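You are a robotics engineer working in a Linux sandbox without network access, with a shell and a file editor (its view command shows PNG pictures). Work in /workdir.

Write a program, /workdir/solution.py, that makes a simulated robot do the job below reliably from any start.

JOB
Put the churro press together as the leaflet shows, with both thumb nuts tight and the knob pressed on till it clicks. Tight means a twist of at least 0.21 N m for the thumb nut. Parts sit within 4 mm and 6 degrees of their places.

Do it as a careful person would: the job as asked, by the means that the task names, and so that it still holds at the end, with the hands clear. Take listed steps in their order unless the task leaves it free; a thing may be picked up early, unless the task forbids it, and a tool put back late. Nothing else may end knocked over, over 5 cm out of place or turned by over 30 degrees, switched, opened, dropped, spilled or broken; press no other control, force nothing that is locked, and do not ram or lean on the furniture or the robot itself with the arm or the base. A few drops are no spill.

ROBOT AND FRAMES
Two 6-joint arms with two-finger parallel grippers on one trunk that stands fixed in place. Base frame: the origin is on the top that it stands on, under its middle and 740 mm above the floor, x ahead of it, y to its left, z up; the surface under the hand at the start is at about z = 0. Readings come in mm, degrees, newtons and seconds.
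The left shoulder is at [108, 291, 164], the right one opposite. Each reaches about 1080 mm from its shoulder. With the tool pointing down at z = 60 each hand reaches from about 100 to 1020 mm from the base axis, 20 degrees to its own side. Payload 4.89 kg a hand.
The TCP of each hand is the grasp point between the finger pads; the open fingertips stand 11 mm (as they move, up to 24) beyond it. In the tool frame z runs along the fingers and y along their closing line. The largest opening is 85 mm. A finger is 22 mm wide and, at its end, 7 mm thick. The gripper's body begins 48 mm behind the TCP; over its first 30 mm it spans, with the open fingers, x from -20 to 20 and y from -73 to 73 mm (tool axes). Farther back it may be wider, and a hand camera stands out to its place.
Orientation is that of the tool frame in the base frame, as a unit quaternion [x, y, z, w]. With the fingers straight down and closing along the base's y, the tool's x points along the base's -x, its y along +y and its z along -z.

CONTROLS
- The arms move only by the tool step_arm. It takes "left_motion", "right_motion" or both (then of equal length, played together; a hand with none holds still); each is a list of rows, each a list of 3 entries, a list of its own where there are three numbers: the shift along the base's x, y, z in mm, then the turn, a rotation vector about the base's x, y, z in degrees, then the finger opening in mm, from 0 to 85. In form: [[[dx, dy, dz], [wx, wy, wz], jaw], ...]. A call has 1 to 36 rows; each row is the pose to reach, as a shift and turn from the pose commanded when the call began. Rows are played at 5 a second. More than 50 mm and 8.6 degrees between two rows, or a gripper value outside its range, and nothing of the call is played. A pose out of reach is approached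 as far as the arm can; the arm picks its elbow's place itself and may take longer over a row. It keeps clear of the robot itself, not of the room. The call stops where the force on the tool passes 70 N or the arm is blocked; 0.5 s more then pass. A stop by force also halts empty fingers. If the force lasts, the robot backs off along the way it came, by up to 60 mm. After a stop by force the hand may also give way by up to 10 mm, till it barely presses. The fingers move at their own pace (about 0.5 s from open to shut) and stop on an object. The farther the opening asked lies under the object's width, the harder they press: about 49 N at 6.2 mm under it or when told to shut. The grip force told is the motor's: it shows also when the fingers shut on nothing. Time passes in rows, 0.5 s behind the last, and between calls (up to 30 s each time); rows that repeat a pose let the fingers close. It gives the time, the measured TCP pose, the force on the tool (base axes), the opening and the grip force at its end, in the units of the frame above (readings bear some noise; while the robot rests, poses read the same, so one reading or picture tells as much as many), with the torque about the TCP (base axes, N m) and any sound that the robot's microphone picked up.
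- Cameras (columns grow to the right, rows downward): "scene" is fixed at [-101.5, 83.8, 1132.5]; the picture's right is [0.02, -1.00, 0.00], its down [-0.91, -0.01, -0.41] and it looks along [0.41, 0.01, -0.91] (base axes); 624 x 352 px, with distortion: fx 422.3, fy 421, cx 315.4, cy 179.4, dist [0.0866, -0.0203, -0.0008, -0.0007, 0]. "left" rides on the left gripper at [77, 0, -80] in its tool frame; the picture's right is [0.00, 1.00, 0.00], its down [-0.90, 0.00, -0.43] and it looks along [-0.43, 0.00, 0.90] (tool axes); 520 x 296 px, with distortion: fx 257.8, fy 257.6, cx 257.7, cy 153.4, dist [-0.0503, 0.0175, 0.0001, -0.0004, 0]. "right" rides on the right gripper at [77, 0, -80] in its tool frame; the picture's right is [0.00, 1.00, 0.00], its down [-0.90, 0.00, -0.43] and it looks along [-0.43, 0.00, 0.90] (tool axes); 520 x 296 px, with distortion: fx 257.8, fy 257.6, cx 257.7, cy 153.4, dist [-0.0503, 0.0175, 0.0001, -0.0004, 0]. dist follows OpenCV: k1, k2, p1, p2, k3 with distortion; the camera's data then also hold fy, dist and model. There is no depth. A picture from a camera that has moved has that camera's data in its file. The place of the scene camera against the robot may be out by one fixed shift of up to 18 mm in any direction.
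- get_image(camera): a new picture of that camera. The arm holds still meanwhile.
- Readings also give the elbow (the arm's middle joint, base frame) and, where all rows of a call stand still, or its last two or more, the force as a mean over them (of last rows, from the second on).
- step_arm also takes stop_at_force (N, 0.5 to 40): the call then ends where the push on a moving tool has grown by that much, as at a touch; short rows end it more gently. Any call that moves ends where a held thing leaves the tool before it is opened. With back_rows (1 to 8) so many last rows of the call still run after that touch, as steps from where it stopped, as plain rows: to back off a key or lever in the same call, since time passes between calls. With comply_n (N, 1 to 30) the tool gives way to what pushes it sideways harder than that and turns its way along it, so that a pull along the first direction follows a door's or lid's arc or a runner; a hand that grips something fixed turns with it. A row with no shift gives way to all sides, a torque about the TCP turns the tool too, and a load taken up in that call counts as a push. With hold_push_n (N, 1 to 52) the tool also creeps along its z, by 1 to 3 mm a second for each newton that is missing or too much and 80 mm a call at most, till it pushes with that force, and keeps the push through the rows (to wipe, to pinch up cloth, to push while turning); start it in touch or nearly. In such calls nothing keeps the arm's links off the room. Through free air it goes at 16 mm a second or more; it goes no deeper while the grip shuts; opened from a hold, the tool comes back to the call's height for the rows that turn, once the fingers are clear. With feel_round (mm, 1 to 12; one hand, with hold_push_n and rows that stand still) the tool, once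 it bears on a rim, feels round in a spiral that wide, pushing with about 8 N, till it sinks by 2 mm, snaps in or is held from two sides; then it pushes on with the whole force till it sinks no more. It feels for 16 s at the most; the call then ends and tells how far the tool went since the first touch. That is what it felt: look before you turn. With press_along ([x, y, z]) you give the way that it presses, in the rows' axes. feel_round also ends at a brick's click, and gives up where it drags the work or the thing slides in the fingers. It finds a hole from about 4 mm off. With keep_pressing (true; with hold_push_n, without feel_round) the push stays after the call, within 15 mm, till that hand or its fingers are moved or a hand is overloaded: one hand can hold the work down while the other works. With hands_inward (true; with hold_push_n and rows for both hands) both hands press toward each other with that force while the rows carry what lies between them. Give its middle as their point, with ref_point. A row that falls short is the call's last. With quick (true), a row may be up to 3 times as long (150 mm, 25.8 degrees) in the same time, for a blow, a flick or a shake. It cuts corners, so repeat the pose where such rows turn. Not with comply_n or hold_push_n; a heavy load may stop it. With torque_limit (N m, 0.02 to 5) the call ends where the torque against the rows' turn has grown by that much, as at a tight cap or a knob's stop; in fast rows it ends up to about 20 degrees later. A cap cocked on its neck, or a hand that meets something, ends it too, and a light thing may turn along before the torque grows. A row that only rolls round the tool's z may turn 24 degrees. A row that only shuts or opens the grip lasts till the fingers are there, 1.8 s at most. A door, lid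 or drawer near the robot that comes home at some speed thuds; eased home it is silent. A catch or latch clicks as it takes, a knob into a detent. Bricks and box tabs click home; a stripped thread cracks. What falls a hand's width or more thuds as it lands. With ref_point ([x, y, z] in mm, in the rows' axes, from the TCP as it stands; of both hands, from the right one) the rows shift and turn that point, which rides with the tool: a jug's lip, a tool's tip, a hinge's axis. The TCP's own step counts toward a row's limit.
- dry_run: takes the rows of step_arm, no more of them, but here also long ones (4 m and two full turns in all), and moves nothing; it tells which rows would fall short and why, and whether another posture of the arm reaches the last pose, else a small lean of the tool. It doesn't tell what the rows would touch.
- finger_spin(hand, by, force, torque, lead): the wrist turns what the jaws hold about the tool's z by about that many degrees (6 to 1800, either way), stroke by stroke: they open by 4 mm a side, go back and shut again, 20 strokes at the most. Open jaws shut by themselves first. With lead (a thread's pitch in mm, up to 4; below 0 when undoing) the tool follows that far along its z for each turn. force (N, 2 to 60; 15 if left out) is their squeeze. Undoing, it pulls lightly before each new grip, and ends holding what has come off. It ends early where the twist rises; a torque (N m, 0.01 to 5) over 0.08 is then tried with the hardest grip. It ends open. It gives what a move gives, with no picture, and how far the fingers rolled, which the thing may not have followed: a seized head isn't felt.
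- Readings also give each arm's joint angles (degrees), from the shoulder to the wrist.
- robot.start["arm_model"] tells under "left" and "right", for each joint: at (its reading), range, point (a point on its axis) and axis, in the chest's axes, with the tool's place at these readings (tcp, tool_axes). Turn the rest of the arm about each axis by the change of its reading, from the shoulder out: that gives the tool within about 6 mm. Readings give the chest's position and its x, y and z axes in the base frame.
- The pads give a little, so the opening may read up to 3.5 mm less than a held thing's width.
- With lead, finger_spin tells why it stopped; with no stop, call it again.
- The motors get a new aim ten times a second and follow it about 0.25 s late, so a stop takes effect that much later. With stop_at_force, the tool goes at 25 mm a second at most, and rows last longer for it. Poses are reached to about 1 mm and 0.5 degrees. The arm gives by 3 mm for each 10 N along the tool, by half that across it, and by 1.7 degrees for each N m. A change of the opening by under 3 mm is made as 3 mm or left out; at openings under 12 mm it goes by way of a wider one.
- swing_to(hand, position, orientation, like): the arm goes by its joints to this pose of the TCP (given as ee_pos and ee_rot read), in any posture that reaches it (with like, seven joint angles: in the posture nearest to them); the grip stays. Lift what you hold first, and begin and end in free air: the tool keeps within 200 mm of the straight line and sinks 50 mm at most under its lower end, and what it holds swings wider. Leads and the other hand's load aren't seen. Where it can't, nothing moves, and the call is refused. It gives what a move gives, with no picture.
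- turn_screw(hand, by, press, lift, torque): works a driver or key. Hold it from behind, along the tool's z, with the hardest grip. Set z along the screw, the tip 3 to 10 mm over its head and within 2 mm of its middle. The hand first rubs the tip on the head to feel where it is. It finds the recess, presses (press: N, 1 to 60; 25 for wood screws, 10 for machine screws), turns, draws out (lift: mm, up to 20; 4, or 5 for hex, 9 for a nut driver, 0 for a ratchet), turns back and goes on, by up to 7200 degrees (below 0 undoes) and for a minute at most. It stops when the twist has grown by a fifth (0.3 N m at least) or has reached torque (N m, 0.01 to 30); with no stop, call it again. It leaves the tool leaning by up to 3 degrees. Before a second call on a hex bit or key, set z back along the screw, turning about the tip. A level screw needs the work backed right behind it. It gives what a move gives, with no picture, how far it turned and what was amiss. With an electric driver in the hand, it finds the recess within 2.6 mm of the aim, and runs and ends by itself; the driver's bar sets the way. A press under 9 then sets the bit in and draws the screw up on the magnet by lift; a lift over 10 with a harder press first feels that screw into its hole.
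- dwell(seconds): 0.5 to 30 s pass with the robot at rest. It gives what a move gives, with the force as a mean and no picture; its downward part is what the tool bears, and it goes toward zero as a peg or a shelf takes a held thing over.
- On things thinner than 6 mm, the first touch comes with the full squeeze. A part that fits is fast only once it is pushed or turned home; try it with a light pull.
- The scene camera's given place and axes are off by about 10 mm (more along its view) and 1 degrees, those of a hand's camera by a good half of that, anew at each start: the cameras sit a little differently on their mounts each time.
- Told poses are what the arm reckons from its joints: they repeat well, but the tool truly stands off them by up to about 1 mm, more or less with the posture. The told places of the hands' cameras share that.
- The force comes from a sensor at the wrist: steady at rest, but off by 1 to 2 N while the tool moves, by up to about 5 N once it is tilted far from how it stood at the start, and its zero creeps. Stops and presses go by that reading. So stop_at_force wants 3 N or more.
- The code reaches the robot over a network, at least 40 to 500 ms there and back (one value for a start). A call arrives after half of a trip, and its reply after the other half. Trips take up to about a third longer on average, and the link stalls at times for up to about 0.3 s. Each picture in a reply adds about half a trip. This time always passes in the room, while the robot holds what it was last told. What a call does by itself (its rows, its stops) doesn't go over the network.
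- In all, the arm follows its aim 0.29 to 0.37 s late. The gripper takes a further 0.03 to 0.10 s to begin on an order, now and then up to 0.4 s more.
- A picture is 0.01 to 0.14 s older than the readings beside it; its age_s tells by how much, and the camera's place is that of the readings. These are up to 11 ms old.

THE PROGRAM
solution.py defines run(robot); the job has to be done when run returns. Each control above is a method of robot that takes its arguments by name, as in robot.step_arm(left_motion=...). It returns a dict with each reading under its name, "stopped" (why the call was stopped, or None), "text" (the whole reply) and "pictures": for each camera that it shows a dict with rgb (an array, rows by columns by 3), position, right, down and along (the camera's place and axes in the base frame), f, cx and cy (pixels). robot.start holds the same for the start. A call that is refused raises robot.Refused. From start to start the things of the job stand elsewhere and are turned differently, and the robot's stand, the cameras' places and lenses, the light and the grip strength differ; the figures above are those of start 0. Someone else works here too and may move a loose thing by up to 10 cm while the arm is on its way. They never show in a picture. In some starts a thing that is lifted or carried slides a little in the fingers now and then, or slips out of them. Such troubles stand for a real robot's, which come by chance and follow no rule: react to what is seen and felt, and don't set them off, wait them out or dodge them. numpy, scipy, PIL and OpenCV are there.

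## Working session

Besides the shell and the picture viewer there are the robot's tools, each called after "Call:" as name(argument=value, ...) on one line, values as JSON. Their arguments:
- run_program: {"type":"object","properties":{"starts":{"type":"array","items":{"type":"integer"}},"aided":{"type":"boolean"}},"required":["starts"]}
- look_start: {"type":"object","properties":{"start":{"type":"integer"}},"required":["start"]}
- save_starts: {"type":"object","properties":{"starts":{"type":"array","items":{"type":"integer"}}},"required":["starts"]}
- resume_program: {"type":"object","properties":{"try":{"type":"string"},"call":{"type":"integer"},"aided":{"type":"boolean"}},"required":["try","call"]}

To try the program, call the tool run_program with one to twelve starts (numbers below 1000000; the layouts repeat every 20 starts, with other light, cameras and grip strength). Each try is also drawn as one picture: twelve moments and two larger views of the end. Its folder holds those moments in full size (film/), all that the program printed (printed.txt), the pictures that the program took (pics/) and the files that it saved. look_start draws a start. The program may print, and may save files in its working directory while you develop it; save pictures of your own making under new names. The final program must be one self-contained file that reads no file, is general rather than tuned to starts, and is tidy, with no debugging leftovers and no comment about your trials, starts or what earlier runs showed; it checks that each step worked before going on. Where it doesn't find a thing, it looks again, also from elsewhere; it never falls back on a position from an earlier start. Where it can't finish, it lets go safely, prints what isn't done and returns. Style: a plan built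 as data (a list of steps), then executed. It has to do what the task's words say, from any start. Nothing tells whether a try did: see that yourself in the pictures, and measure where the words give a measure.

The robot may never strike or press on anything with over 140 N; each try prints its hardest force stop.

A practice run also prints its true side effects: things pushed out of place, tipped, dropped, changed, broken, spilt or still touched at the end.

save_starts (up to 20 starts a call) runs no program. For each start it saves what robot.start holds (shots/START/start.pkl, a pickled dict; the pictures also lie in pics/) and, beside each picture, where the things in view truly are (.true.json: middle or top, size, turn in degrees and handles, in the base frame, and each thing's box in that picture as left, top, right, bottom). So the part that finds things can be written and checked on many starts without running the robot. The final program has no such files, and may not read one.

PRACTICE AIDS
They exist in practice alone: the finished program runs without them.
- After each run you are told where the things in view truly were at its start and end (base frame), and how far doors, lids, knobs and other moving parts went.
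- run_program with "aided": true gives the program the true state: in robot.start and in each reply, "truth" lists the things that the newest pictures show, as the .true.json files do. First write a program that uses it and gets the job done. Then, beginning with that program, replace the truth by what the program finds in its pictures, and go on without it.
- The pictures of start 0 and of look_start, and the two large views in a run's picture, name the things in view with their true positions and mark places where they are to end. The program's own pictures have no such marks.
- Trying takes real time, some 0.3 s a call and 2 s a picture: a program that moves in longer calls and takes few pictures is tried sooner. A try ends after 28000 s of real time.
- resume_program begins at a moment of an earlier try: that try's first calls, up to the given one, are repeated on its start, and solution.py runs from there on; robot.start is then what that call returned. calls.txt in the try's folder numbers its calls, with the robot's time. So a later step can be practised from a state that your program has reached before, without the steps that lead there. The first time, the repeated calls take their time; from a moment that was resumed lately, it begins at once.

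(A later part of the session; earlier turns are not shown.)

```bash
cd /workdir/dev; cat src/50_hands.py
```

```text
# ---------------------------------------------------------------- taking things and putting them down

LIFT = 45       # a part is carried at least so high, which is over all the low ones
PUSH = 70       # how far a thing is pushed at a time
SLANTS = (0, *range(-175, 180, 10))


@dataclass
class Errand:
    """How to take a thing and where to bring it."""
    arm: Arm
    turn: float             # of the hand round the thing
    slant: float
    jaw: float              # the opening on the way down
    goal: np.ndarray = None     # the thing's pose at the end
    parking: list = ()          # the other arm's way out

    def grasp(self, thing):
        return self.arm.spot_for(thing.frame @ upright(0, 0, 0, self.turn) @ thing.kind.hold(self.slant))


def wide_jaw(kind):
    return min(85, kind.width + 24)


def firm_jaw(kind):
    return max(0, kind.width - 9) if kind.width > 20 else 0


def workable(spot):
    """Whether a hand at this spot points down steeply enough, with its jaws level."""
    return -66 < spot[4] < 52 and abs(spot[5]) < 6


@cache
def leaving(kind, slant):
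    """The most upright rest in which a hand with this slant and no yaw can leave a thing, or None."""
    for rest, turn in product(kind.rests(), (0, 180)):
        frame = upright(0, 0, 0, turn) @ rest @ upright(0, 0, 0, turn)
        spot = spot_of(frame @ kind.hold(slant), 0)
        if workable(spot) and lowest(placed(spot, gripper_balls(wide_jaw(kind)))) > 0:
            return frame
    return None


class Porter(Scout):
    """Plans errands, picks things up and puts them down."""

    def __init__(self, robot):
        super().__init__(robot)
        self.failed = []        # (arm, spot) that the arm set out for in vain
        self.awkward = []       # (thing, place) from where it had to be moved

    def failures(self, arm, spot):
        return sum(other is arm and abs(place - spot).max() < 22 for other, place in self.failed)

    def free_places(self, thing, arm, slant, ignoring):
        """The ways for the arm to leave the thing on a free place of the table, as (its pose, the hand's spots)."""
        kind, rest = thing.kind, leaving(thing.kind, slant)
        if rest is None:
            return
        righting = [other for other in SLANTS
                    if leaving(kind, other) is not None and lean_of(leaving(kind, other)) < lean_of(rest) - 5]
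        opened = gripper_balls(wide_jaw(kind))
        here = (arm.spot if arm.load else thing.frame[:3, 3])[:2]
        points = moved(self.stand.frame, grid(spread(360, 40), spread(240, 40), [8]))
        solids = [*self.solids([thing]), *self.room()]
        free = np.min([shape.gaps(moved(inv(frame), points)) for shape, frame in solids], axis=0) - kind.extent(rest)
        from_arms = cdist(points[:, :2], [each.base[:2] for each in self.arms])
        good = ((free > 15) & (from_arms.min(1) > 290) & (from_arms.max(1) < 780) & (points[:, 0] > 120)
                & (norm(points - self.stand.frame[:3, 3], axis=1) > 165))
        cost = norm(points[:, :2] - here, axis=1) - 4 * np.minimum(free, 80) - 10 * np.minimum(free, 40)
        cost += sum(300 * (norm(points[:, :2] - place, axis=1) < 60) for each, place in self.awkward if each is thing)
        for point in points[good][np.argsort(cost[good])]:
            for yaw in (0, 60, -60, 120, -120):
                goal = upright(*point[:2], 0, arm.heading(pose(point)) + yaw) @ rest
                spot = arm.spot_for(goal @ kind.hold(slant))
                if (not self.failures(arm, spot) and self.column_gap(arm, spot, opened, [thing, *ignoring]) > 12
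                        and (not righting or self.grasps(Thing(kind, goal), righting, [thing, *ignoring], 10))):
                    yield goal, [raised(spot, 30), spot]
                    break

    def look_spot(self, thing, errand, ignoring=()):
        """From where the hand checks on a thing before it goes down to it."""
        grasp = errand.grasp(thing)
        for z in np.arange(max(LOOK_HEIGHT, thing.top() + 70), grasp[2], -10):
            if self.clearance(errand.arm, at_height(grasp, z), gripper_balls(errand.jaw), [thing, *ignoring]) > 3:
                return at_height(grasp, z)
        return grasp

    def grasps(self, thing, slants, ignoring, least_gap=1.5):
        """Errands, as yet without a goal, for all the ways to take a thing; the most promising come first."""
        kind, options = thing.kind, []
        if sum(norm(place[:3] - kind.middle(thing.frame)) < 40 for _, place in self.failed) > 3:
            return []
        for arm, slant, turn in product(self.arms, slants, range(0, 360, 15 if kind.round else 180)):
            errand, rest = Errand(arm, turn, slant, wide_jaw(kind)), leaving(kind, slant)
            grasp = errand.grasp(thing)
            if rest is not None and workable(grasp) and self.failures(arm, grasp) < 2:
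                gap = self.column_gap(arm, grasp, gripper_balls(errand.jaw), [thing, *ignoring])
                if gap > least_gap:
                    _, reach, _, yaw, pitch, roll = arm.polar(grasp)
                    awkward = max(abs(pitch), lean_of(rest @ kind.hold(slant))) + 3 * abs(roll)
                    options.append((lean_of(rest) + awkward + abs(yaw) / 30 + abs(reach - 420) / 40 - min(gap, 25)
                                    + 6 * (arm.stand is None) + 30 * self.failures(arm, grasp), errand))
        return [errand for _, errand in sorted(options, key=lambda option: option[0])]

    def plan(self, thing, slants, destinations, ignoring=()):
        """The best errand that takes the thing to one of the destinations, or None."""
        tries, unheeded = Counter(), [thing, *ignoring]
        for errand in self.grasps(thing, slants, ignoring):
            arm, grasp, opened = errand.arm, errand.grasp(thing), gripper_balls(errand.jaw)
            family, laden = (arm, round(errand.slant / 30)), laden_balls(thing.kind, inv(thing.kind.hold(errand.slant)))
            tries[family] += 1
            if tries[family] > 8:
                continue
            approach = self.route(arm, arm.spot, self.look_spot(thing, errand, ignoring), opened, ignoring)
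            for errand.goal, spots in islice(destinations(arm, errand.slant, unheeded), 4) if approach else ():
                carry = self.route(arm, raised(grasp, LIFT), spots[0], laden, unheeded)
                if carry:
                    way = approach + through([approach[-1], grasp, *carry, *spots])
                    errand.parking = self.parking(arm, way, opened, ignoring)
                    if errand.parking is not None:
                        return errand
                    tries[family] += 2
        return None

    def plan_aside(self, thing, ignoring=()):
        return self.plan(thing, SLANTS, partial(self.free_places, thing), ignoring)

    def sight(self, arm, thing, doubt):
        """Looks whether the thing is still at its place, and refines that; a slanted hand may not see it."""
        views, blockers = [self.look(arm)], self.solids([thing])
        match = recognise(views, thing.kind, thing.frame, blockers, doubt)
        if match.count > 20 and (match.merit < 0.35 or shifted(views, thing.kind, match, blockers)):
            self.decoys.append((thing.kind, thing.kind.middle(thing.frame)))
            self.lose(thing, thing.kind.middle(thing.frame))
            raise Setback(f"the {thing.kind.name} is not where it was")
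        if match.count > 20:
            thing.frame = match.frame

    def grasp(self, thing, errand):
        """Goes down to a thing, looking on the way, and shuts the fingers on it."""
        arm, kind, grasp = errand.arm, thing.kind, errand.grasp(thing)
        self.failed.append((arm, grasp))
        self.other(arm).play(errand.parking)
        arm.set_jaw(errand.jaw)
        self.travel(arm, self.look_spot(thing, errand), [grasp])
        self.sight(arm, thing, 9)
        for rise in (min(thing.top() + 10 - lowest(placed(grasp, arm.balls())), arm.spot[2] - grasp[2]), 0):
            spot = raised(errand.grasp(thing), rise)
            arm.play(through([arm.spot, at_height(spot, arm.spot[2])]))
            if arm.feel_to(spot):
                arm.play([raised(arm.spot, 1)])
            if arm.spot[2] > spot[2] + 4:
                self.lose(thing, kind.middle(thing.frame))
                raise Setback(f"the hand touched something on its way down to the {kind.name}")
            self.sight(arm, thing, 4.5)
        arm.play(through([arm.spot, at_height(errand.grasp(thing), arm.spot[2])]))
        frame = thing.frame @ upright(0, 0, 0, errand.turn)
        self.lose(thing, kind.middle(frame))
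        arm.set_jaw(firm_jaw(kind))
        if abs(arm.width() - kind.width) > 3:
            raise Setback(f"the fingers missed the {kind.name}")
        self.failed.pop()
        arm.load, arm.grip = thing, inv(hand_pose(arm.spot)) @ frame

    def lift(self, arm):
        kind = arm.load.kind
        if arm.feel_to(raised(arm.spot, LIFT), force=15):
            self.put_straight_down(arm)
            raise Setback(f"the {kind.name} is stuck")
        self.check_grip(arm)

    def check_grip(self, arm):
        """Measures how the part sits in the fingers: as before, slid down, or in any other way."""
        view, kind = self.look(arm), arm.load.kind
        hand = view.tool @ FLIP
        frame, pads = hand @ arm.grip, hand @ pose((0, 0, 10 - fingertip(kind.width)))
        level, slide = upright(*pads[:3, 3], arm.spot[3]), (kind.height - kind.grip) / 2 * (lean_of(arm.grip) < 10)
        sway = (0.7, 1.4, 0) if kind.height > 50 else (0, 0, 0)
        same, slid, free = (refine([view], kind, start, doubt, self.solids(), about) for start, doubt, about in (
            (frame, (1.4, 0.5, 1.4, *sway), pads),
            (pose((0, 0, -slide)) @ frame, (1.4, 0.5, slide + 4, *sway), level),
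            (frame, (9, 0.5, 15, 0.7, 21, 0 if kind.round else 0.7), pads)))
        match, _ = max((same, 0), (slid, 2.5), (free, 8),     # a change must be borne out by so many more edge points
                       key=lambda fit: fit[0].merit * min(same.count, 2 * fit[0].count) - fit[1])
        if match.merit < 0.3:
            raise Setback(f"the {kind.name} sits badly in the fingers")
        arm.grip = inv(hand) @ match.frame
        return view

    def let_go(self, arm):
        """Leaves the held thing where it is; unless that is upright on the table, it has to be looked for."""
        thing, frame = arm.load, arm.measured() @ arm.grip
        thing.frame, arm.load = frame, None
        try:
            arm.set_jaw(thing.kind.width + 12)
            self.back_off(arm)
        finally:
            if lean_of(frame) < 5 and abs(frame[2, 3]) < 5:
                thing.frame = upright(*frame[:2, 3], 0, bearing(frame[:, 0]))
            else:
                self.lose(thing, thing.kind.middle(frame))

    def put_down(self, arm, goal):
        """Sets the held thing gently onto the table."""
        spot = arm.spot_for(goal @ inv(arm.grip))
        self.failed.append((arm, spot))
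        self.travel(arm, raised(spot, 30))
        with suppress(Setback):
            self.check_grip(arm)
        spot = arm.spot_for(goal @ inv(arm.grip))
        arm.play(through([arm.spot, at_height(spot, max(arm.spot[2], spot[2] + 10))]))
        path = through([arm.spot, raised(spot, 8)], 5) + through([raised(spot, 8), raised(spot, -30)], 1.5)
        if not arm.play(path, stop_at_force=5):
            raise Setback("the table was not felt")
        self.failed.pop()
        self.let_go(arm)

    def put_straight_down(self, arm):
        arm.feel_to(raised(arm.spot, -10 - lowest(placed(arm.spot, arm.balls()))), stride=3)
        self.let_go(arm)

    def put_aside(self, thing, errand):
        if lean_of(errand.goal) > lean_of(thing.frame) - 5:
            self.awkward.append((thing, thing.kind.middle(thing.frame)[:2]))
        self.grasp(thing, errand)
        self.lift(errand.arm)
        self.put_down(errand.arm, errand.goal)

    def pushes(self, thing):
        """The directions in which a thing could be pushed, those that lead to the most room first."""
        feet = Shape(tubes=[(*arm.base[:2], 150, 0, 0, 200) for arm in self.arms])
        solids, ways = [*self.solids([thing]), *self.room(), (feet, np.eye(4))], []
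        hull = hull_balls(thing.kind, pose((0, 0, PLATE[2] + 2)) @ thing.frame)
        for way in np.c_[(*Shape.circle(16, 2 * np.pi), np.zeros(16))]:
            gaps = [gap_to(hull + (*way * far, 0), solids) for far in np.linspace(0, PUSH, 7)]
            if min(gaps) >= min(gaps[0], 2) - 1:
                middle = np.r_[thing.kind.middle(thing.frame) + way * PUSH, 0]
                across = abs(way @ thing.frame[:3, 2]) * (not thing.kind.round)
                ways.append((min(gap_to(middle[None] + (0, 0, 60, 0), solids), 100) + 100 * across, way))
        return [way for _, way in sorted(ways, key=lambda way: -way[0])]

    def strokes(self, thing):
        """The ways to push a thing with shut fingertips, as (arm, spots): from behind it, or else from on top."""
        middle, shut = thing.kind.middle(thing.frame), gripper_balls(0)
        height = 23 if not thing.kind.round and thing.top() > 28 else PLATE[2] + 3
        for share, way in product((1, 0.7, 0.4, 0), self.pushes(thing)):
            behind = next(far for far in range(0, 200, 2)
                          if gap_to(np.array([[*(middle - far * way), 0]]), [(thing.kind, thing.frame)]) > 19)
            tips = middle - share * behind * way
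            for pitch, yaw, arm in product((0, -30, 30, -55), (0, 180, 90, 270, 45, 135, 225, 315), self.arms):
                start = arm.spot_for(hand_pose((*tips, bearing(way) + yaw, pitch, 0)) @ pose((0, 0, fingertip(0))))
                start = raised(start, height - lowest(placed(start, shut)))
                while start[2] < 120 and gap_to(placed(raised(start, 4), shut), [(thing.kind, thing.frame)]) < 0:
                    start = raised(start, 2)
                stroke = through([start, start + (*way * (PUSH + 10), 0, 0, 0)], 20)
                if not self.failures(arm, start) and all(
                        self.column_gap(arm, spot, shut, [thing]) > 2 for spot in [start, *stroke]):
                    yield arm, [start, *stroke]

    def shove(self, thing):
        """Pushes a thing that can't be gripped into the open; a yoke on its edge falls flat."""
        for arm, (start, *stroke) in islice(self.strokes(thing), 12):
            over = raised(start, thing.top() + 15 - lowest(placed(start, gripper_balls(0))))
            path = self.route(arm, arm.spot, over, gripper_balls(0))
            if path and self.parking(arm, [*path, start, *stroke], gripper_balls(0)) is not None:
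                self.failed.append((arm, start))
                arm.set_jaw(0)
                self.travel(arm, over, [start, *stroke])
                self.lose(thing, thing.kind.middle(thing.frame) + (stroke[-1] - start)[:3] / 2)
                arm.feel_to(raised(start, -2), force=4, stride=2)
                arm.feel_to(at_height(stroke[-1], arm.spot[2]), force=10)
                arm.play([arm.spot + (start - stroke[-1]) / 8 + (0, 0, 5, 0, 0, 0)])
                return True
        return False

    def free_hands(self):
        """Puts down what is still held, and raises the hands."""
        for arm in self.arms:
            if arm.load and abs(arm.width() - arm.load.kind.width) > 4:
                self.lose(arm.load, arm.load.kind.middle(arm.measured() @ arm.grip))
                arm.load = None
            if arm.load:
                self.back_off(arm)
                slant = round(np.degrees(np.arctan2(-arm.grip[2, 0], arm.grip[2, 2])))
                for goal, spots in islice(self.free_places(arm.load, arm, slant, ()), 8):
                    if self.route(arm, arm.spot, spots[0], arm.balls()):
                        self.put_down(arm, goal)
                        break
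                else:
                    self.put_straight_down(arm)
            if arm.width() > arm.jaw + 2:
                arm.set_jaw(min(85, arm.width() + 12))
            self.back_off(arm, LOOK_HEIGHT)
```

```bash
cd /workdir/dev; cat src/60_job.py; cat mock.py; cat mockall.sh; cat torture.txt; cat spy.txt; cat shots.py; cat load.py
```

```text
# ---------------------------------------------------------------- the job

TIGHT = 0.34        # N m: well over what is asked, as the wrist's reading is noisy
ASKED = 0.21


@dataclass
class Step:
    """One part to be set onto the press. Heights are those of the part's foot."""
    words: str
    kind: Kind
    along: float            # its place on the line of the posts
    hover: float            # for the last look
    catches: tuple          # where it may catch on its way down; on the last it is meant to bear
    seat: float             # where it ends
    turns: tuple            # the yaws from the line of the posts at which the hand fits in
    fasten: callable = None
    swing: float = 0        # how far the hand turns either way to fasten it
    shows: float = 0.45     # the least merit by which it is known in its place

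    def frame(self, stand, z, turn=0.0):
        return stand @ upright(self.along, 0, z, turn)


class Job(Porter):
    """Sets the parts onto the press and fastens them."""

    def seats(self, step, arm, slant, ignoring):
        """The ways for the arm to set the part onto the press, as (the part's pose, the hand's spots)."""
        ignoring, found = [*ignoring, *(thing for thing in self.things if thing.fixed)], []
        for turn in step.turns:
            goal = step.frame(self.stand.frame, step.catches[-1], turn)
            spot = arm.spot_for(goal @ step.kind.hold(slant))
            spots = [spot + (0, 0, 0, swing, 0, 0) for swing in spread(step.swing, 25)]
            gap = min(self.column_gap(arm, spot, gripper_balls(step.kind.width + 12), ignoring) for spot in spots)
            if gap > 4:
                cost = abs(arm.polar(spot)[3]) / 20 - min(gap, 30) + 10 * self.failures(arm, spot)
                found.append((cost, goal, [raised(spot, step.hover - step.catches[-1]), *spots]))
        return [way[1:] for way in sorted(found, key=lambda way: way[0])]

    def turn_of(self, goal):
        return bearing(goal[:, 0]) - bearing(self.stand.frame[:, 0])

    def choose_errand(self, step, thing):
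        """How to bring the part to its place, or how to take it again when it sits loose there; None if no hand can."""
        if thing.frame[2, 3] < 50:
            return self.plan(thing, (0,), partial(self.seats, step)) if lean_of(thing.frame) < 5 else None
        for arm in self.handiest(thing.frame[:3, 3]):
            for goal, _ in self.seats(step, arm, 0, [thing]):
                return Errand(arm, self.turn_of(goal), 0, step.kind.width + 12, goal)
        return None

    def rearrange(self, step, thing):
        """Stands the part upright where it can be taken, or clears away another that is in the way."""
        others = [other for other in self.parts if other is not thing and other.frame is not None and not other.fixed]
        tall = (other for other in others if other.top() > 60 and lean_of(thing.frame) < 5
                and self.plan(thing, (0,), partial(self.seats, step), [other]))
        near = (other for other in others if self.plan_aside(thing, [other]))
        for each in chain(tall, [thing], near):
            errand = self.plan_aside(each)
            if errand:
                return self.put_aside(each, errand)
        if not self.shove(thing):
            self.failed.clear()
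            self.lose(thing, thing.kind.middle(thing.frame))
            self.withdraw()
            raise Setback(f"neither hand can get at the {step.kind.name}")

    def align(self, arm, step):
        """Measures the part and the stand in one picture; returns the stand's pose."""
        view = self.check_grip(arm)
        blockers = [*self.solids([self.stand]), (step.kind, view.tool @ FLIP @ arm.grip)]
        seen = refine([view], STAND, arm.stand, (1, 1, 0.3, 0, 0, 0.5), blockers).frame
        return upright(*(seen + arm.stand)[:3, 3] / 2, bearing((seen + arm.stand)[:, 0]))

    def insert(self, arm, step, turn):
        """Lowers the held part by feel till it bears where it should; returns the stand's pose as it was met."""
        def hover(stand):
            if lean_of(arm.grip) > 7:
                raise Setback(f"the {step.kind.name} has tipped in the fingers")
            return arm.spot_for(step.frame(stand, step.hover, turn) @ inv(arm.grip))

        heights = [step.hover]
        while heights[-1] > step.seat - 4:
            near = min(abs(heights[-1] - 2 - z) for z in (*step.catches, step.seat)) < 7
            heights.append(heights[-1] - (1 if near else 5))
        self.failed.append((arm, arm.spot_for(step.frame(arm.stand, step.catches[-1], turn) @ step.kind.hold())))
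        self.travel(arm, hover(arm.stand))
        for nudge in ((0, 0), (0, 0), (0.8, 0), (-0.8, 0), (0, 0.8), (0, -0.8)):
            stand = self.align(arm, step) @ upright(*nudge)
            top = hover(stand)
            arm.play(through([arm.spot, top]))
            touched = arm.play([raised(top, z - step.hover) for z in heights[1:]], stop_at_force=5)
            if touched and (inv(stand) @ arm.measured() @ arm.grip)[2, 3] < step.catches[-1] + 3.5:
                self.failed.pop()
                return stand
            if arm.feel_to(top, force=15):
                break
        raise Setback(f"the {step.kind.name} does not go in")

    def screw_down(self, arm, step, stand, turn):
        """Runs the nut down its stud stroke by stroke, then tightens it by the twist that the wrist feels."""
        def spot(swing):
            return arm.spot_for(step.frame(stand, z, turn + swing) @ inv(arm.grip))

        def regrip(jaw):
            arm.set_jaw(NUT.width + 9)
            arm.grip = inv(NUT.hold())
            start = spot(step.swing)
            arm.play([arm.spot + (start - arm.spot) * (0, 0, 0, k / 5, 0, 0) for k in range(1, 6)] + [start])
            zero = arm.read("wrist_torque")[2]
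            arm.set_jaw(jaw)
            if abs(arm.width() - NUT.width) > 3:
                raise Setback("the thumb nut is not on its stud")
            return zero

        def tighten():
            zero, twists = regrip(firm_jaw(NUT)), []
            for swing in np.arange(step.swing - 3, -step.swing, -3):
                arm.play([spot(swing)])
                twists.append(arm.read("wrist_torque")[2] - zero)
                if np.sum(twists[-3:]) > 3 * TIGHT:
                    return True
            return np.mean(twists[-12:]) > 1.15 * ASKED         # weak fingers slip round the nut before that

        z = (inv(stand) @ arm.measured() @ arm.grip)[2, 3] - 1
        arm.play([spot(swing) for swing in np.linspace(0, step.swing, 8)])
        for _ in range(40):
            resists = arm.play([spot(swing) for swing in np.linspace(step.swing, -step.swing, 15)], torque_limit=0.1)
            z = max(step.seat, z - 0.35)
            if resists and z < step.seat + 3 and tighten():
                return
            regrip(NUT.width - 4.5)
        raise Setback("the thumb nut does not get tight")

    def press_on(self, arm, step, stand, turn):
        """Pushes the knob down with the shut fingertips, harder and harder, till it clicks."""
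        def clicked():
            return any(sound in heard for each in self.arms for heard in each.sounds for sound in ("snap", "click"))

        top = arm.spot_for(step.frame(stand, step.catches[-1] + KNOB.height + fingertip(0) + 10, turn))
        arm.set_jaw(KNOB.width + 12)
        arm.play(through([arm.spot, at_height(arm.spot, top[2]), top], 10))
        arm.set_jaw(0)
        zero = arm.read("contact_force")[2]
        if arm.feel_to(raised(top, -20), stride=1.5):
            for _ in range(16):
                if clicked() or arm.read("contact_force")[2] - zero > 55:
                    break
                arm.play([raised(arm.spot, -1.5)])
        arm.play(through([arm.spot, top], 10))
        if not clicked():
            raise Setback("the knob did not click")

    def install(self, step, thing, errand):
        arm, turn, stand = errand.arm, self.turn_of(errand.goal), errand.arm.stand
        bears = step.fasten and step.seat - 3 < thing.frame[2, 3] < step.catches[-1] + 3
        self.grasp(thing, errand)
        if not bears:
            self.lift(arm)
            stand = self.insert(arm, step, turn)
        thing.frame, arm.load = step.frame(self.stand.frame, step.seat), None
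        if step.fasten:
            step.fasten(self, arm, step, stand, turn)
            thing.fastened = True
        arm.set_jaw(step.kind.width + 12)
        self.back_off(arm)
        self.inspect(step, thing, [self.look(arm)], arm.stand, 1.4)

    def inspect(self, step, thing, views, stand, doubt):
        """Tells from the pictures whether the part is on the press, and whether it is home there."""
        colour = (0, 0.6, 0.6) if step.kind is NOZZLE else (0, 0, 0)       # by its outline it is like the empty cup
        matches = [recognise(views, step.kind, step.frame(stand, z), self.solids([thing]), doubt, colour)
                   for z in (*np.arange(step.seat, step.catches[-1], 2.5), *step.catches)]
        match = max(matches, key=lambda match: match.merit)
        if match.merit < step.shows or match.count < 15:
            self.lose(thing, thing.kind.middle(step.frame(stand, step.seat)))
            raise Setback(f"the {step.kind.name} is not to be seen in its place")
        thing.frame = match.frame
        thing.fixed = match.frame[2, 3] < step.seat + 3.5 and (thing.fastened or not step.fasten)

    def take_stock(self, step, thing):
        """Finds what has gone missing; the step's own part may have ended on the press."""
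        seat = step.frame(self.stand.frame, step.seat)
        place = thing.last_seen if thing.frame is None else thing.frame[:3, 3]
        if place is not None and place[2] > step.seat - 5 and norm((place - seat[:3, 3])[:2]) < 60:
            thing.frame = step.frame(self.stand.frame, step.catches[0])
            point = moved(seat, (0, 0, step.kind.height))
            views = self.close_views(point, 205 + step.kind.height / 2, self.solids([thing]))
            with suppress(Setback):
                self.inspect(step, thing, views, self.stand.frame, 2.9)
        for each in self.missing():
            if each is thing or each.last_seen is not None:
                self.search(each)
        if thing.frame is None:
            raise GiveUp(f"the {step.kind.name} is nowhere to be seen")

    def advance(self, step, thing):
        """Does the next thing that the step calls for."""
        self.free_hands()
        self.take_stock(step, thing)
        if thing.fixed:
            return
        errand = self.choose_errand(step, thing)
        if errand is None:
            self.rearrange(step, thing)
        elif errand.arm.stand is None:
            self.calibrate_closely(errand.arm)
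        else:
            self.install(step, thing, errand)

    def carry_out(self, step):
        thing = next(part for part in self.parts if part.kind is step.kind and not part.fixed)
        for _ in range(24):
            try:
                self.advance(step, thing)
            except (Setback, self.robot.Refused) as trouble:
                print(f"Setback: {trouble}")
            if thing.fixed:
                return
        raise GiveUp("too many attempts failed")

    def withdraw(self):
        """Lets go of whatever is held, and takes the hands up and back."""
        for _ in range(3):
            with suppress(Setback, self.robot.Refused):
                self.free_hands()
        for arm in self.arms:
            with suppress(Setback, self.robot.Refused):
                if arm.load:
                    self.put_straight_down(arm)
                heading, _, _, yaw, _, _ = arm.polar(arm.spot)
                self.travel(arm, arm.cartesian(self.drawn_back(arm, heading, 260, yaw)))


BETWEEN_POSTS, ALONG_POSTS, ANY_WAY = (35, 145, 215, 325), (0, 180), tuple(range(0, 360, 45))
PLAN = [
    Step("nozzle into the cup, cone down", NOZZLE, 0, 80, (69.7,), 56, BETWEEN_POSTS),
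    Step("barrel onto the nozzle", BARREL, 0, 94, (86, 79), 79, BETWEEN_POSTS),
    Step("plunger into the barrel", PLUNGER, 0, 187, (179, 79), 79, ANY_WAY, shows=0.25),
    Step("yoke over the rod and the studs", YOKE, 0, 252, (244, 200, 179), 179, ALONG_POSTS),
    Step("first thumb nut tight", NUT, POSTS[0], 210, (199,), 191, ALONG_POSTS, Job.screw_down, 50),
    Step("second thumb nut tight", NUT, POSTS[1], 210, (199,), 191, ALONG_POSTS, Job.screw_down, 50),
    Step("knob pressed onto the rod", KNOB, 0, 254, (244, 232), 230, ANY_WAY, Job.press_on),
]


def run(robot):
    job, to_do = Job(robot), list(PLAN)
    try:
        job.survey()
        while to_do:
            job.carry_out(to_do[0])
            print("Done:", to_do.pop(0).words)
    except (GiveUp, Setback, robot.Refused) as trouble:
        print(f"Stopping: {trouble}. Not done: " + "; ".join(step.words for step in to_do))
    job.withdraw()
from load import *
import load, traceback, dataclasses
SH={'star nozzle':NOZZLE,'press barrel':BARREL,'plunger':PLUNGER,'yoke bar':YOKE,'thumb nut':NUT,'plunger knob':KNOB,'wooden ring':RING}
L=pickle.load(open('/workdir/work/layouts.pkl','rb'))
class Robot:
    class Refused(Exception): pass
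    def __init__(s,start):
        s.start=dict(start); s.state=dict(start); s.calls=0; s.rows=0; s.width={}; s.touch=None
    def step_arm(s,**kw):
        h='left' if 'left_motion' in kw else 'right'; rows=kw[h+'_motion']; s.calls+=1; s.rows+=len(rows)
        assert 1<=len(rows)<=36
        p=np.zeros(3); r=Rotation.identity()
        for d,w,j in rows:
            q=Rotation.from_rotvec(w,degrees=True); a=(q*r.inv()).as_rotvec(degrees=True)
            roll=norm(np.subtract(d,p))<1 and norm(a[:2])<0.5
            assert norm(np.subtract(d,p))<=50 and (norm(a)<=8.6 or roll and norm(a)<24),(d,p,a)
            p=np.array(d); r=q
        st=dict(s.state); st[h+'_ee_pos']=np.add(st[h+'_ee_pos'],p); st[h+'_ee_rot']=(r*Rotation.from_quat(st[h+'_ee_rot'])).as_quat()
        st[h+'_grip_width']=max(rows[-1][2],s.width.get(h,0)); st['text']=''; st['stopped']=None
        s.state=st; return st
class Mock(Job):
    def __init__(s,n,seed=0,p=0):
        s.lay=L[n]; super().__init__(Robot(s.lay['start'])); s.log=[]; s.pics=0; s.p=p; s.rng=np.random.default_rng(n+100*seed); s.true={}; s.dropped=set(); s.busy=False
    def look(s,arm): s.pics+=1
    def find_stand(s,views): s.stand.frame=s.lay['stand']
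    def find_standing(s,views):
        s.log.append(f'views{len(views)}')
        lf=[t for t in s.lay['T'] if t['name']=='leaflet']
        s.leaflet.frame=upright(*lf[0]['centre'][:2],0,lf[0]['yaw']) if lf else upright(-176,74,0,90)
        for t in s.lay['T']:
            if t['name'] in SH:
                th=next(x for x in s.things if x.kind is SH[t['name']] and x.frame is None); th.frame=upright(*t['centre'][:2],0,t['yaw'])
    def calibrate_closely(s,arm):
        point=moved(s.stand.frame,(0,0,90)); d=310 if s.parts[2].fixed else 265
        v=list(s.look_from(arm,[s.aimed(arm,point,d,*l) for l in ((-100, 0), (-20, -20), (30, 10), (110, -10), (0, 0))])); s.log.append(f'cal{arm.hand[0]}{len(v)}'); arm.stand=s.stand.frame
< truncated lines 295-300 >
...,thing,e):
        s.log.append(f'{thing.kind.name[-4:]}:{e.arm.hand[0]}'+(f'/{e.slant}' if e.slant else '')+('P' if e.parking else '')); super().grasp(thing,e)
    def let_go(s,arm):
        s.true[arm.load]=arm.measured()@arm.grip; s.robot.width[arm.hand]=0; super().let_go(arm)
    def shove(s,thing):
        f=thing.frame; m=thing.kind.middle(f)
        if not super().shove(thing): return False
        d=thing.last_seen-m
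        if not thing.kind.round and lean_of(f)>45 and abs(d@f[:3,2])>0.5*norm(d): f=upright(*(f[:3,3]+0.3*d)[:2],0,bearing(f[:,0]))
        else: f=pose(d*0.7)@f
        f=pose((0,0,-lowest(hull_balls(thing.kind,f))+3*(abs(moved(inv(s.stand.frame),thing.kind.middle(f))[:2])<PLATE[:2]).all()))@f
        s.true[thing]=f; s.log.append(f'shove{d[:2].round()}'); return True
    def put_down(s,arm,goal):
        s.log.append(f'->{goal[:2,3].round()}l{lean_of(goal):.0f}')
        s.travel(arm, raised(arm.spot_for(goal @ inv(arm.grip)), 30)); arm.feel_to(arm.spot_for(goal @ inv(arm.grip))); s.let_go(arm)
    def insert(s,arm,step,turn):
        thing=arm.load; kind=thing.kind; goal=arm.spot_for(step.frame(arm.stand, step.hover, turn) @ inv(arm.grip))
        if thing not in s.dropped and s.rng.random()<s.p:
            s.dropped.add(thing); path=s.route(arm,arm.spot,goal,arm.balls()); path=s.kept_low(arm,path); k=s.rng.integers(len(path)); arm.play(through([arm.spot,*path[:k+1]],30))
            for _ in range(200):
                rests=kind.rests(); f=upright(*(arm.spot[:2]+s.rng.normal(0,35,2)),0,s.rng.uniform(0,360))@rests[s.rng.integers(1,len(rests))]
                pts=np.vstack([moved(f,kind.hull()),moved(f,[(0,0,z) for z in np.linspace(0,kind.height,8)])]); b=np.c_[pts,np.zeros(len(pts))]
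                if gap_to(b+(0,0,3.5,0),s.solids()+s.room())>0 and (abs(moved(inv(s.stand.frame),kind.middle(f))[:2])>(66,35)).any() and min(norm(pts[:,:2]-a.base[:2],axis=1).min() for a in s.arms)>66: break
            else: raise RuntimeError('no place')
            if (abs(moved(inv(s.stand.frame),kind.middle(f))[:2])<PLATE[:2]).all(): f=pose((0,0,3))@f
            s.true[thing]=f; s.robot.width[arm.hand]=0; s.log.append(f'DROP{moved(inv(s.stand.frame),kind.middle(f))[:2].round()}l{lean_of(f):.0f}'); arm.set_jaw(arm.jaw)
        s.travel(arm, goal)
        arm.feel_to(arm.spot_for(step.frame(arm.stand, step.catches[-1], turn) @ inv(arm.grip))); s.robot.width[arm.hand]=0; return arm.stand
    def inspect(s,step,thing,views,stand,doubt):
        if doubt>2: s.log.append(f'press{len(views)}'); s.lose(thing,thing.frame[:3,3]); raise Setback('not there')
        thing.fixed=True
    def rearrange(s,step,thing):
        s.true[thing]=thing.frame
        try: super().rearrange(step,thing)
        except Setback as e:
            if 'neither' in str(e): raise GiveUp(str(e))
            raise
def go(n,seed=0,p=0):
    t=time.time(); m=Mock(n,seed,p)
    try:
        m.survey()
        for st in PLAN: m.carry_out(dataclasses.replace(st,fasten=None))
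        m.withdraw(); res='ok'
    except (GiveUp,Setback,RuntimeError) as e: res=f'FAIL {e}'
    print(n,seed,res,f'{time.time()-t:.0f}s c{m.robot.calls} r{m.robot.rows} p{m.pics}',' '.join(m.log),flush=True); return m
if __name__=='__main__':
    for n in sys.argv[3:]: go(int(n),int(sys.argv[1]),float(sys.argv[2]))
cd /workdir/dev; export OMP_NUM_THREADS=1; (timeout ${3:-550} python mock.py $1 $2 0 2 4 6 8 10 12 14 16 18 > /tmp/a.txt 2>&1 &  timeout ${3:-550} python mock.py $1 $2 1 3 5 7 9 11 13 15 17 19 > /tmp/b.txt 2>&1; wait); cat /tmp/a.txt /tmp/b.txt | grep -v "slipped out" | uniq -c | cut -c6-${4:-230}


# ================================================================ practice harness: lets parts go over the press
ONLY = __ONLY__
_rng = np.random.default_rng()
_armed = {}
_done = Counter()
_insert, _play, _carry_out = Job.insert, Arm.play, Job.carry_out


def _t_insert(job, arm, step, turn):
    if _done[step.words] < __TIMES__ and step.kind.name.split()[-1] in ONLY:
        _done[step.words] += 1
        seat = step.frame(job.stand.frame, 0)[:2, 3]
        _armed.update(job=job, arm=arm, seat=seat, r=max(1.5, _rng.uniform(-25, __R__)), down=_rng.uniform(-150, 140))
    try: return _insert(job, arm, step, turn)
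    finally: _armed.clear()


def _t_play(arm, path, jaw=None, retreating=False, **stop_at):
    if _armed.get('arm') is arm and arm.load:
        for k, spot in enumerate(path):
            off = norm((hand_pose(spot) @ arm.grip)[:2, 3] - _armed['seat'])
            if off < _armed['r'] + 12 * (_armed['r'] > 2):
                _armed.setdefault('z', spot[2])
                if _armed['r'] < 2 and spot[2] > _armed['z'] - _armed['down'] and not (k == len(path) - 1 and stop_at): continue
                job, seat, kind, keep = _armed['job'], _armed['seat'], arm.load.kind, arm.jaw
                _armed.clear()
                spots = [*path[:k + 2], path[min(k + 1, len(path) - 1)]][-36:] if k < 33 else None
                if spots is None: _play(arm, path[:k - 5], jaw, retreating); path = path[k - 5:]; k = 5; spots = [*path[:k + 2], path[min(k + 1, len(path) - 1)]]
                start = arm.spot
                turns = Rotation.from_matrix([(hand_pose(s) @ inv(hand_pose(start)))[:3, :3] for s in spots])
                rows = [[(s - start)[:3].tolist(), t.tolist(), keep if i < k else kind.width + 6] for i, (s, t) in enumerate(zip(spots, turns.as_rotvec(degrees=True)))]
                arm.reading = arm.robot.step_arm(**{f"{arm.hand}_motion": rows})
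                arm.spot, arm.settled = arm.spot_for(arm.measured()), False
                load, arm.load = arm.load, None
                arm.robot.dwell(seconds=1.5) if False else None
                _play(arm, [arm.spot] * 8, max(0, kind.width - 9)); arm.load = load
                out = arm.robot.r.get_image(camera='scene'); out2 = arm.robot.r.get_image(camera=arm.hand); arm.robot.n += 2
                T = [t for o in (out2, out) for t in o['truth'] if t['name'] == NAMES.get(kind.name, kind.name)]
                T.sort(key=lambda t: norm(np.subtract(t['centre'][:2], seat)))
                print(f"Setback: DROP {kind.name} off {off:.0f} z {spot[2]:.0f} ->", [(moved(inv(job.stand.frame), t['centre']).round().tolist(), t['tilt']) for t in T[:1]])
                raise Setback("dropped")
    return _play(arm, path, jaw, retreating, **stop_at)


Job.insert, Arm.play = _t_insert, _t_play


# ================================================================ development wrapper
import sys, pickle, time, traceback
np.set_printoptions(precision=1, suppress=True, linewidth=220)


class Spy:
    def __init__(s, r):
        s.r = r; s.start = r.start; s.Refused = r.Refused; s.shots = []; s.last = r.start; s.truth = r.start.get('truth'); s.n = 0

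    def __getattr__(s, name):
        def call(**kw):
            out = getattr(s.r, name)(**kw); s.n += 1
            if name == 'get_image':
                c = kw['camera']; s.truth = out.get('truth')
                s.shots.append(dict(out['pictures'][c], cam=c, call=s.n, truth=s.truth, reading={k: v for k, v in s.last.items() if k not in ('pictures', 'truth', 'text', 'arm_model')}))
                print(f"  #{s.n} pic {len(s.shots) - 1} {c}")
            elif name != 'dry_run':
                s.last = out; s.truth_now = out.get('truth'); h = kw.get('hand') or ('left' if 'left_motion' in kw else 'right')
                ex = {k: v for k, v in out.items() if k not in ('stopped', 'text', 't', 'truth', 'pictures') and not k.startswith(('left_', 'right_', 'chest', 'left joints', 'right joints', 'stopped in', 'head pan'))}
                print(f"  #{s.n} {out['t']} {h[0]} n{len(kw.get(h + '_motion', ()))}", {k: v for k, v in kw.items() if 'motion' not in k} or '', out[h + '_ee_pos'], 'F', out[h + '_contact_force'], 'T', out[h + '_wrist_torque'], 'w', out[h + '_grip_width'], out[h + '_grip_force'], (out['stopped'] or '')[:70], ex or '')
            return out
        return call


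NAMES = {'nozzle': 'star nozzle', 'barrel': 'press barrel', 'yoke': 'yoke bar', 'knob': 'plunger knob'}


def _true(job, kind, frame):
    T = [t for t in job.robot.truth or () if t['name'] == NAMES.get(kind.name, kind.name)]
    if not T or frame is None: return T and [(t['centre'], t['tilt']) for t in T]
    m = kind.middle(frame); t = min(T, key=lambda t: norm(t['centre'] - m))
    return f"err {m - t['centre']} tilt {t['tilt']} yaw {t['yaw']}"


def _f(frame):
    return None if frame is None else f"{frame[:3, 3]} y{bearing(frame[:, 0]):.1f} l{lean_of(frame):.1f}"


def _trace(owner, name, before=None, after=None):
    inner = owner[name] if isinstance(owner, dict) else getattr(owner, name)

    def outer(*a, **k):
        if before: print(name.upper(), before(*a, **k))
        t = time.process_time(); out = inner(*a, **k); t = time.process_time() - t
        if after: print(name.upper(), after(out, *a, **k), f'[{t:.0f}s]' if t > 3 else '')
        return out
    if isinstance(owner, dict): owner[name] = outer
    else: setattr(owner, name, outer)


_trace(globals(), 'calibrate', after=lambda o, views, *a, **k: f"{views[0].hand} {len(views)} {o[0]} {_f(o[1].frame)} merit {o[1].merit:.2f} n{o[1].count}")
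_trace(Scout, 'find_standing', after=lambda o, job, views: f"{len(views)} views\n" + '\n'.join(f"    {getattr(t.kind, 'name', '-')} {_f(t.frame)}" for t in job.things))
_trace(Scout, 'find_lying', after=lambda o, job, thing, views: f"{thing.kind.name} {len(views)} views {_f(thing.frame)} {_true(job, thing.kind, thing.frame)}")
_trace(Scout, 'lose', before=lambda job, thing, near: f"{thing.kind.name} {near[:3]}")
_trace(Porter, 'sight', after=lambda o, job, arm, thing, *a, **k: f"{thing.kind.name} {_true(job, thing.kind, thing.frame)}")
_trace(Porter, 'check_grip', after=lambda o, job, arm, *a, **k: f"{_f(arm.grip)} nominal {inv(arm.load.kind.hold())[2, 3]:.1f} lean {lean_of(arm.measured() @ arm.grip):.0f} {_true(job, arm.load.kind, arm.measured() @ arm.grip)}")
_trace(Porter, 'plan', after=lambda e, job, thing, *a, **k: f"{thing.kind.name} " + ('none' if e is None else f"{e.arm.hand} turn {e.turn} slant {e.slant} goal {_f(e.goal)} park {len(e.parking)}"))
_trace(Porter, 'shove', after=lambda o, job, thing: f"{thing.kind.name} {o}")
_trace(Porter, 'put_down', before=lambda job, arm, goal: _f(goal))
_trace(Job, 'insert', before=lambda job, arm, step, turn: f"{step.words} {turn:.0f}", after=lambda o, job, arm, *a: f"bears at {_f(arm.measured() @ arm.grip)} stand {_f(o)}")
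_trace(Job, 'inspect', after=lambda o, job, step, thing, *a: f"{thing.kind.name} {_f(thing.frame)} fixed {thing.fixed} {_true(job, thing.kind, thing.frame)}")
_refine, _recognise = refine, recognise


def refine(views, shape, *a, **k):
    m = _refine(views, shape, *a, **k)
    if sys._getframe(1).f_code.co_name in ('check_grip', 'align'): print(f"   fit {getattr(shape, 'name', 'stand')} {_f(m.frame)} merit {m.merit:.2f} n{m.count}")
    return m


def recognise(views, kind, *a, **k):
    m = _recognise(views, kind, *a, **k)
    if sys._getframe(1).f_code.co_name in ('sight', 'inspect', 'find_knocked'): print(f"   rec {kind.name} {_f(m.frame)} merit {m.merit:.2f} n{m.count}")
    return m


_identify = identify


def identify(views, kind, *a, **k):
    m = _identify(views, kind, *a, **k)
    if sys._getframe(1).f_code.co_name == 'find_lying': print(f"   idn {kind.name} {len(views)} views {_f(m.frame)} merit {m.merit:.2f} n{m.count}")
    return m


_run = run


def run(robot):
    real = sys.stdout; sys.stdout = open('log.txt', 'w', buffering=1); spy = Spy(robot)
    try: _run(spy)
    except Exception: traceback.print_exc(file=sys.stdout); print('CRASH', file=real)
    finally:
        sys.stdout.close(); sys.stdout = real; pickle.dump(spy.shots, open('shots.pkl', 'wb'))
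        print(''.join(l for l in open('log.txt') if l.startswith(('Setback', 'Stop')) and 'k: dropped' not in l), 'done', sum(l.startswith('Done') for l in open('log.txt')))
from data import *
import re
def run_views(d):
    S=pickle.load(open(f'/workdir/runs/{d}/shots.pkl','rb')); E={h:np.zeros(6) for h in A}; out=[]; lines=open(f'/workdir/runs/{d}/log.txt').read().split('\n'); cur=None; MM={h:[] for h in A}
    for l in lines:
        m=re.match(r'CALIBRATE (\w+) \d+ \[(.*?)\].*merit (\S+)',l)
        if m and float(m[3])>.45: E=dict(E); E[m[1]]=np.array(m[2].split(),float)
        m=re.match(r'  #\d+ pic (\d+)',l)
        if m:
            s=S[int(m[1])]; h=s['cam']; A[h].reading=s['reading']; MM[h].append(inv(A[h].measured()@FLIP)@told_camera(s))
            old=int(d[:3])<30
            cur=dict(tool=told_camera(s)@inv(MOUNT if old else np.mean(MM[h],0)),i=int(m[1]),shot=s,E=E,lines=[],truth=s['truth']); out.append(cur)
        elif cur is not None: cur['lines'].append(l)
    return out
def view_of(c):
    s=c['shot']; return View(s,s['cam'],c['tool'],s['reading'][s['cam']+'_grip_width'],c['E'],robot_shape(s['reading']))
def held(c):
    for l in c['lines']:
        if l.startswith('  #'): break
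        if l.startswith('CHECK_GRIP'):
            n=[x for x in c['lines'] if x.startswith('REFINE')][0][7:].split(' [')[0]; return n,l
KINDS={k.name:k for k in (NOZZLE,BARREL,PLUNGER,YOKE,NUT,KNOB,RING)}
def frame_of(line):
    m=re.search(r'\[(.*?)\] y(\S+) l(\S+)',line); p=np.array(m[1].split(),float); y,l=float(m[2]),float(m[3])
    return upright(*p,y+(180 if l>90 else 0))@pose(turn=(0,l,0))
def kind_in(line): return next(k for n,k in KINDS.items() if n in line)
def show(run,pics,tag='rec',zoom=1,k=0,full=True):
    V=run_views(run); ims=[]
    for i in pics:
        c=V[i]; ls=[l for l in c['lines'] if l.strip().startswith(tag)]
        items=[(kind_in(ls[k]),frame_of(ls[k]))] if ls else []
        ims.append(overlay(view_of(c),items,zoom=zoom,full=full))
    return ims
M='/workdir/work/m.png'
import glob, pickle, sys, time, numpy as np
np.set_printoptions(precision=2,suppress=True,linewidth=200)
exec(compile(''.join(open(f).read() for f in sorted(glob.glob('/workdir/dev/src/[0-9]*.py'))),'/workdir/dev/all.py','exec'))
open('/workdir/dev/all.py','w').write(''.join(open(f).read() for f in sorted(glob.glob('/workdir/dev/src/[0-9]*.py'))))
from mont import mont
def overlay(view, items, zoom=3, pad=12, full=False):
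    pts=[]
    for shape,frame,*bl in items:
        p,t=view.outline(shape,frame,*bl); pts.append(view.pixels(moved(inv(view.camera())@frame,p)))
    uv=np.vstack(pts) if pts else np.zeros((0,2))
    if full or not len(uv): lo=np.zeros(2,int); hi=view.size
    else: lo=np.maximum(uv.min(0)-pad,0).astype(int); hi=(uv.max(0)+pad).astype(int)
    im=cv2.resize((view.image[lo[1]:hi[1],lo[0]:hi[0],::-1]*255).astype(np.uint8),None,fx=zoom,fy=zoom,interpolation=cv2.INTER_CUBIC)
    for u in (uv-lo+.5)*zoom-.5: cv2.circle(im,tuple(np.round(u).astype(int)),1 if zoom>1.5 else 0,(0,255,0),-1)
    return im
```

```bash
cd /workdir/dev; cat ed.py; cat data.py | head -30; grep -n "DROP\|FIND_LYING\|idn\| pic " ../runs/029_start19/log.txt | awk '/DROP plunger/{f=1} f' | head -50 | cut -c1-170
```

```text
def sub(f,a,b,n=1):
    f=f if '/' in f or '.' in f else __import__('glob').glob(f'/workdir/dev/src/{f}*')[0]
    s=open(f).read(); assert s.count(a)>=1,(f,a); open(f,'w').write(s.replace(a,b,n))
from load import *
class Rb: start=pickle.load(open('/workdir/shots/0/start.pkl','rb'))
A={h:Arm(Rb,h) for h in ('left','right')}
def robot_shape(reading):
    B=[np.array([[0,0,0,1.]])]
    for h,a in A.items():
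        a.reading=reading; s=a.spot_for(a.measured()); p=a.polar(s); p[3]=np.clip(p[3],-160,160); B+=list(a.links(a.cartesian(p)) or ())
    return Shape(balls=np.vstack(B),tubes=MAST.tubes)
def survey(n,reach=(260,)):
    d=glob.glob(f'/workdir/runs/*_start{100+n}')[0]; S=pickle.load(open(d+'/shots.pkl','rb'))
    E={h:np.zeros(6) for h in A}; T={}
    for s in S:
        for t in s['truth']: T[t['name'],round(t['centre'][0]/20),round(t['centre'][1]/20)]=t
    V=[View(s,s['cam'],s['reading'][s['cam']+'_grip_width'],E,robot_shape(s['reading'])) for s in S if s['cam']!='scene' and s['tag'][0] in reach]
    T=list(T.values())
    return V,E,T
def calibrated(n,reach=(260,)):
    V,E,T=survey(n,reach); e,st=pickle.load(open(f'/workdir/work/cal{n}.pkl','rb')); E.update(e)
    if not any(t['name']=='wooden ring' for t in T): T.append(dict(name='wooden ring',centre=[st[0,3]-80,st[1,3]+170,10],yaw=0,tilt=0))
    return V,E,T,st
SH={'star nozzle':NOZZLE,'press barrel':BARREL,'plunger':PLUNGER,'yoke bar':YOKE,'thumb nut':NUT,'plunger knob':KNOB,'wooden ring':RING}
590:Setback: DROP plunger off 29 z 360 -> [([62.0, -157.0, 49.0], 68)]
594:  #370 pic 115 left
596:  #372 pic 116 left
598:  #374 pic 117 left
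603:  #376 pic 118 left
605:  #378 pic 119 left
607:  #380 pic 120 left
614:  #382 pic 121 left
616:  #384 pic 122 left
618:  #386 pic 123 left
619:   idn plunger 3 views [504.9  49.2  22.6] y-0.7 l96.0 merit 0.39 n130
620:FIND_LYING plunger 3 views [504.9  49.2  23. ] y-0.7 l96.0 err [  5.9 -11.8 -35.7] tilt 68 yaw 119.0 [56s]
624:  #389 pic 124 left
629:  #392 pic 125 left
634:  #395 pic 126 left
645:  #402 pic 127 left
647:  #404 pic 128 left
649:  #406 pic 129 left
656:  #408 pic 130 left
658:  #410 pic 131 left
660:  #412 pic 132 left
661:   idn plunger 3 views [504.8  52.2  22.6] y4.8 l96.0 merit 0.35 n131
664:  #415 pic 133 left
666:  #417 pic 134 left
668:  #419 pic 135 left
669:   idn plunger 3 views [200.1 -90.6  22.6] y-92.2 l96.0 merit 0.28 n315
670:FIND_LYING plunger 3 views None [([417.0, 59.0, 50.0], 68)] [53s]
673:  #422 pic 136 right
675:  #424 pic 137 right
677:  #426 pic 138 right
683:FIND_LYING plunger 6 views None [([417.0, 59.0, 50.0], 68)] [59s]
685:  #428 pic 139 left
687:  #430 pic 140 left
689:  #432 pic 141 left
691:  #434 pic 142 left
693:  #436 pic 143 left
695:  #438 pic 144 right
697:  #440 pic 145 right
699:  #442 pic 146 right
701:  #444 pic 147 right
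703:  #446 pic 148 right
712:  #450 pic 149 left
715:  #453 pic 150 left
717:  #455 pic 151 left
718:   idn plunger 3 views [173.5 -92.5  22.6] y-178.8 l96.0 merit 0.24 n327
719:FIND_LYING plunger 16 views None [([417.0, 59.0, 50.0], 68)] [65s]
721:  #457 pic 152 left
723:  #459 pic 153 left
725:  #461 pic 154 left
727:  #463 pic 155 left
```

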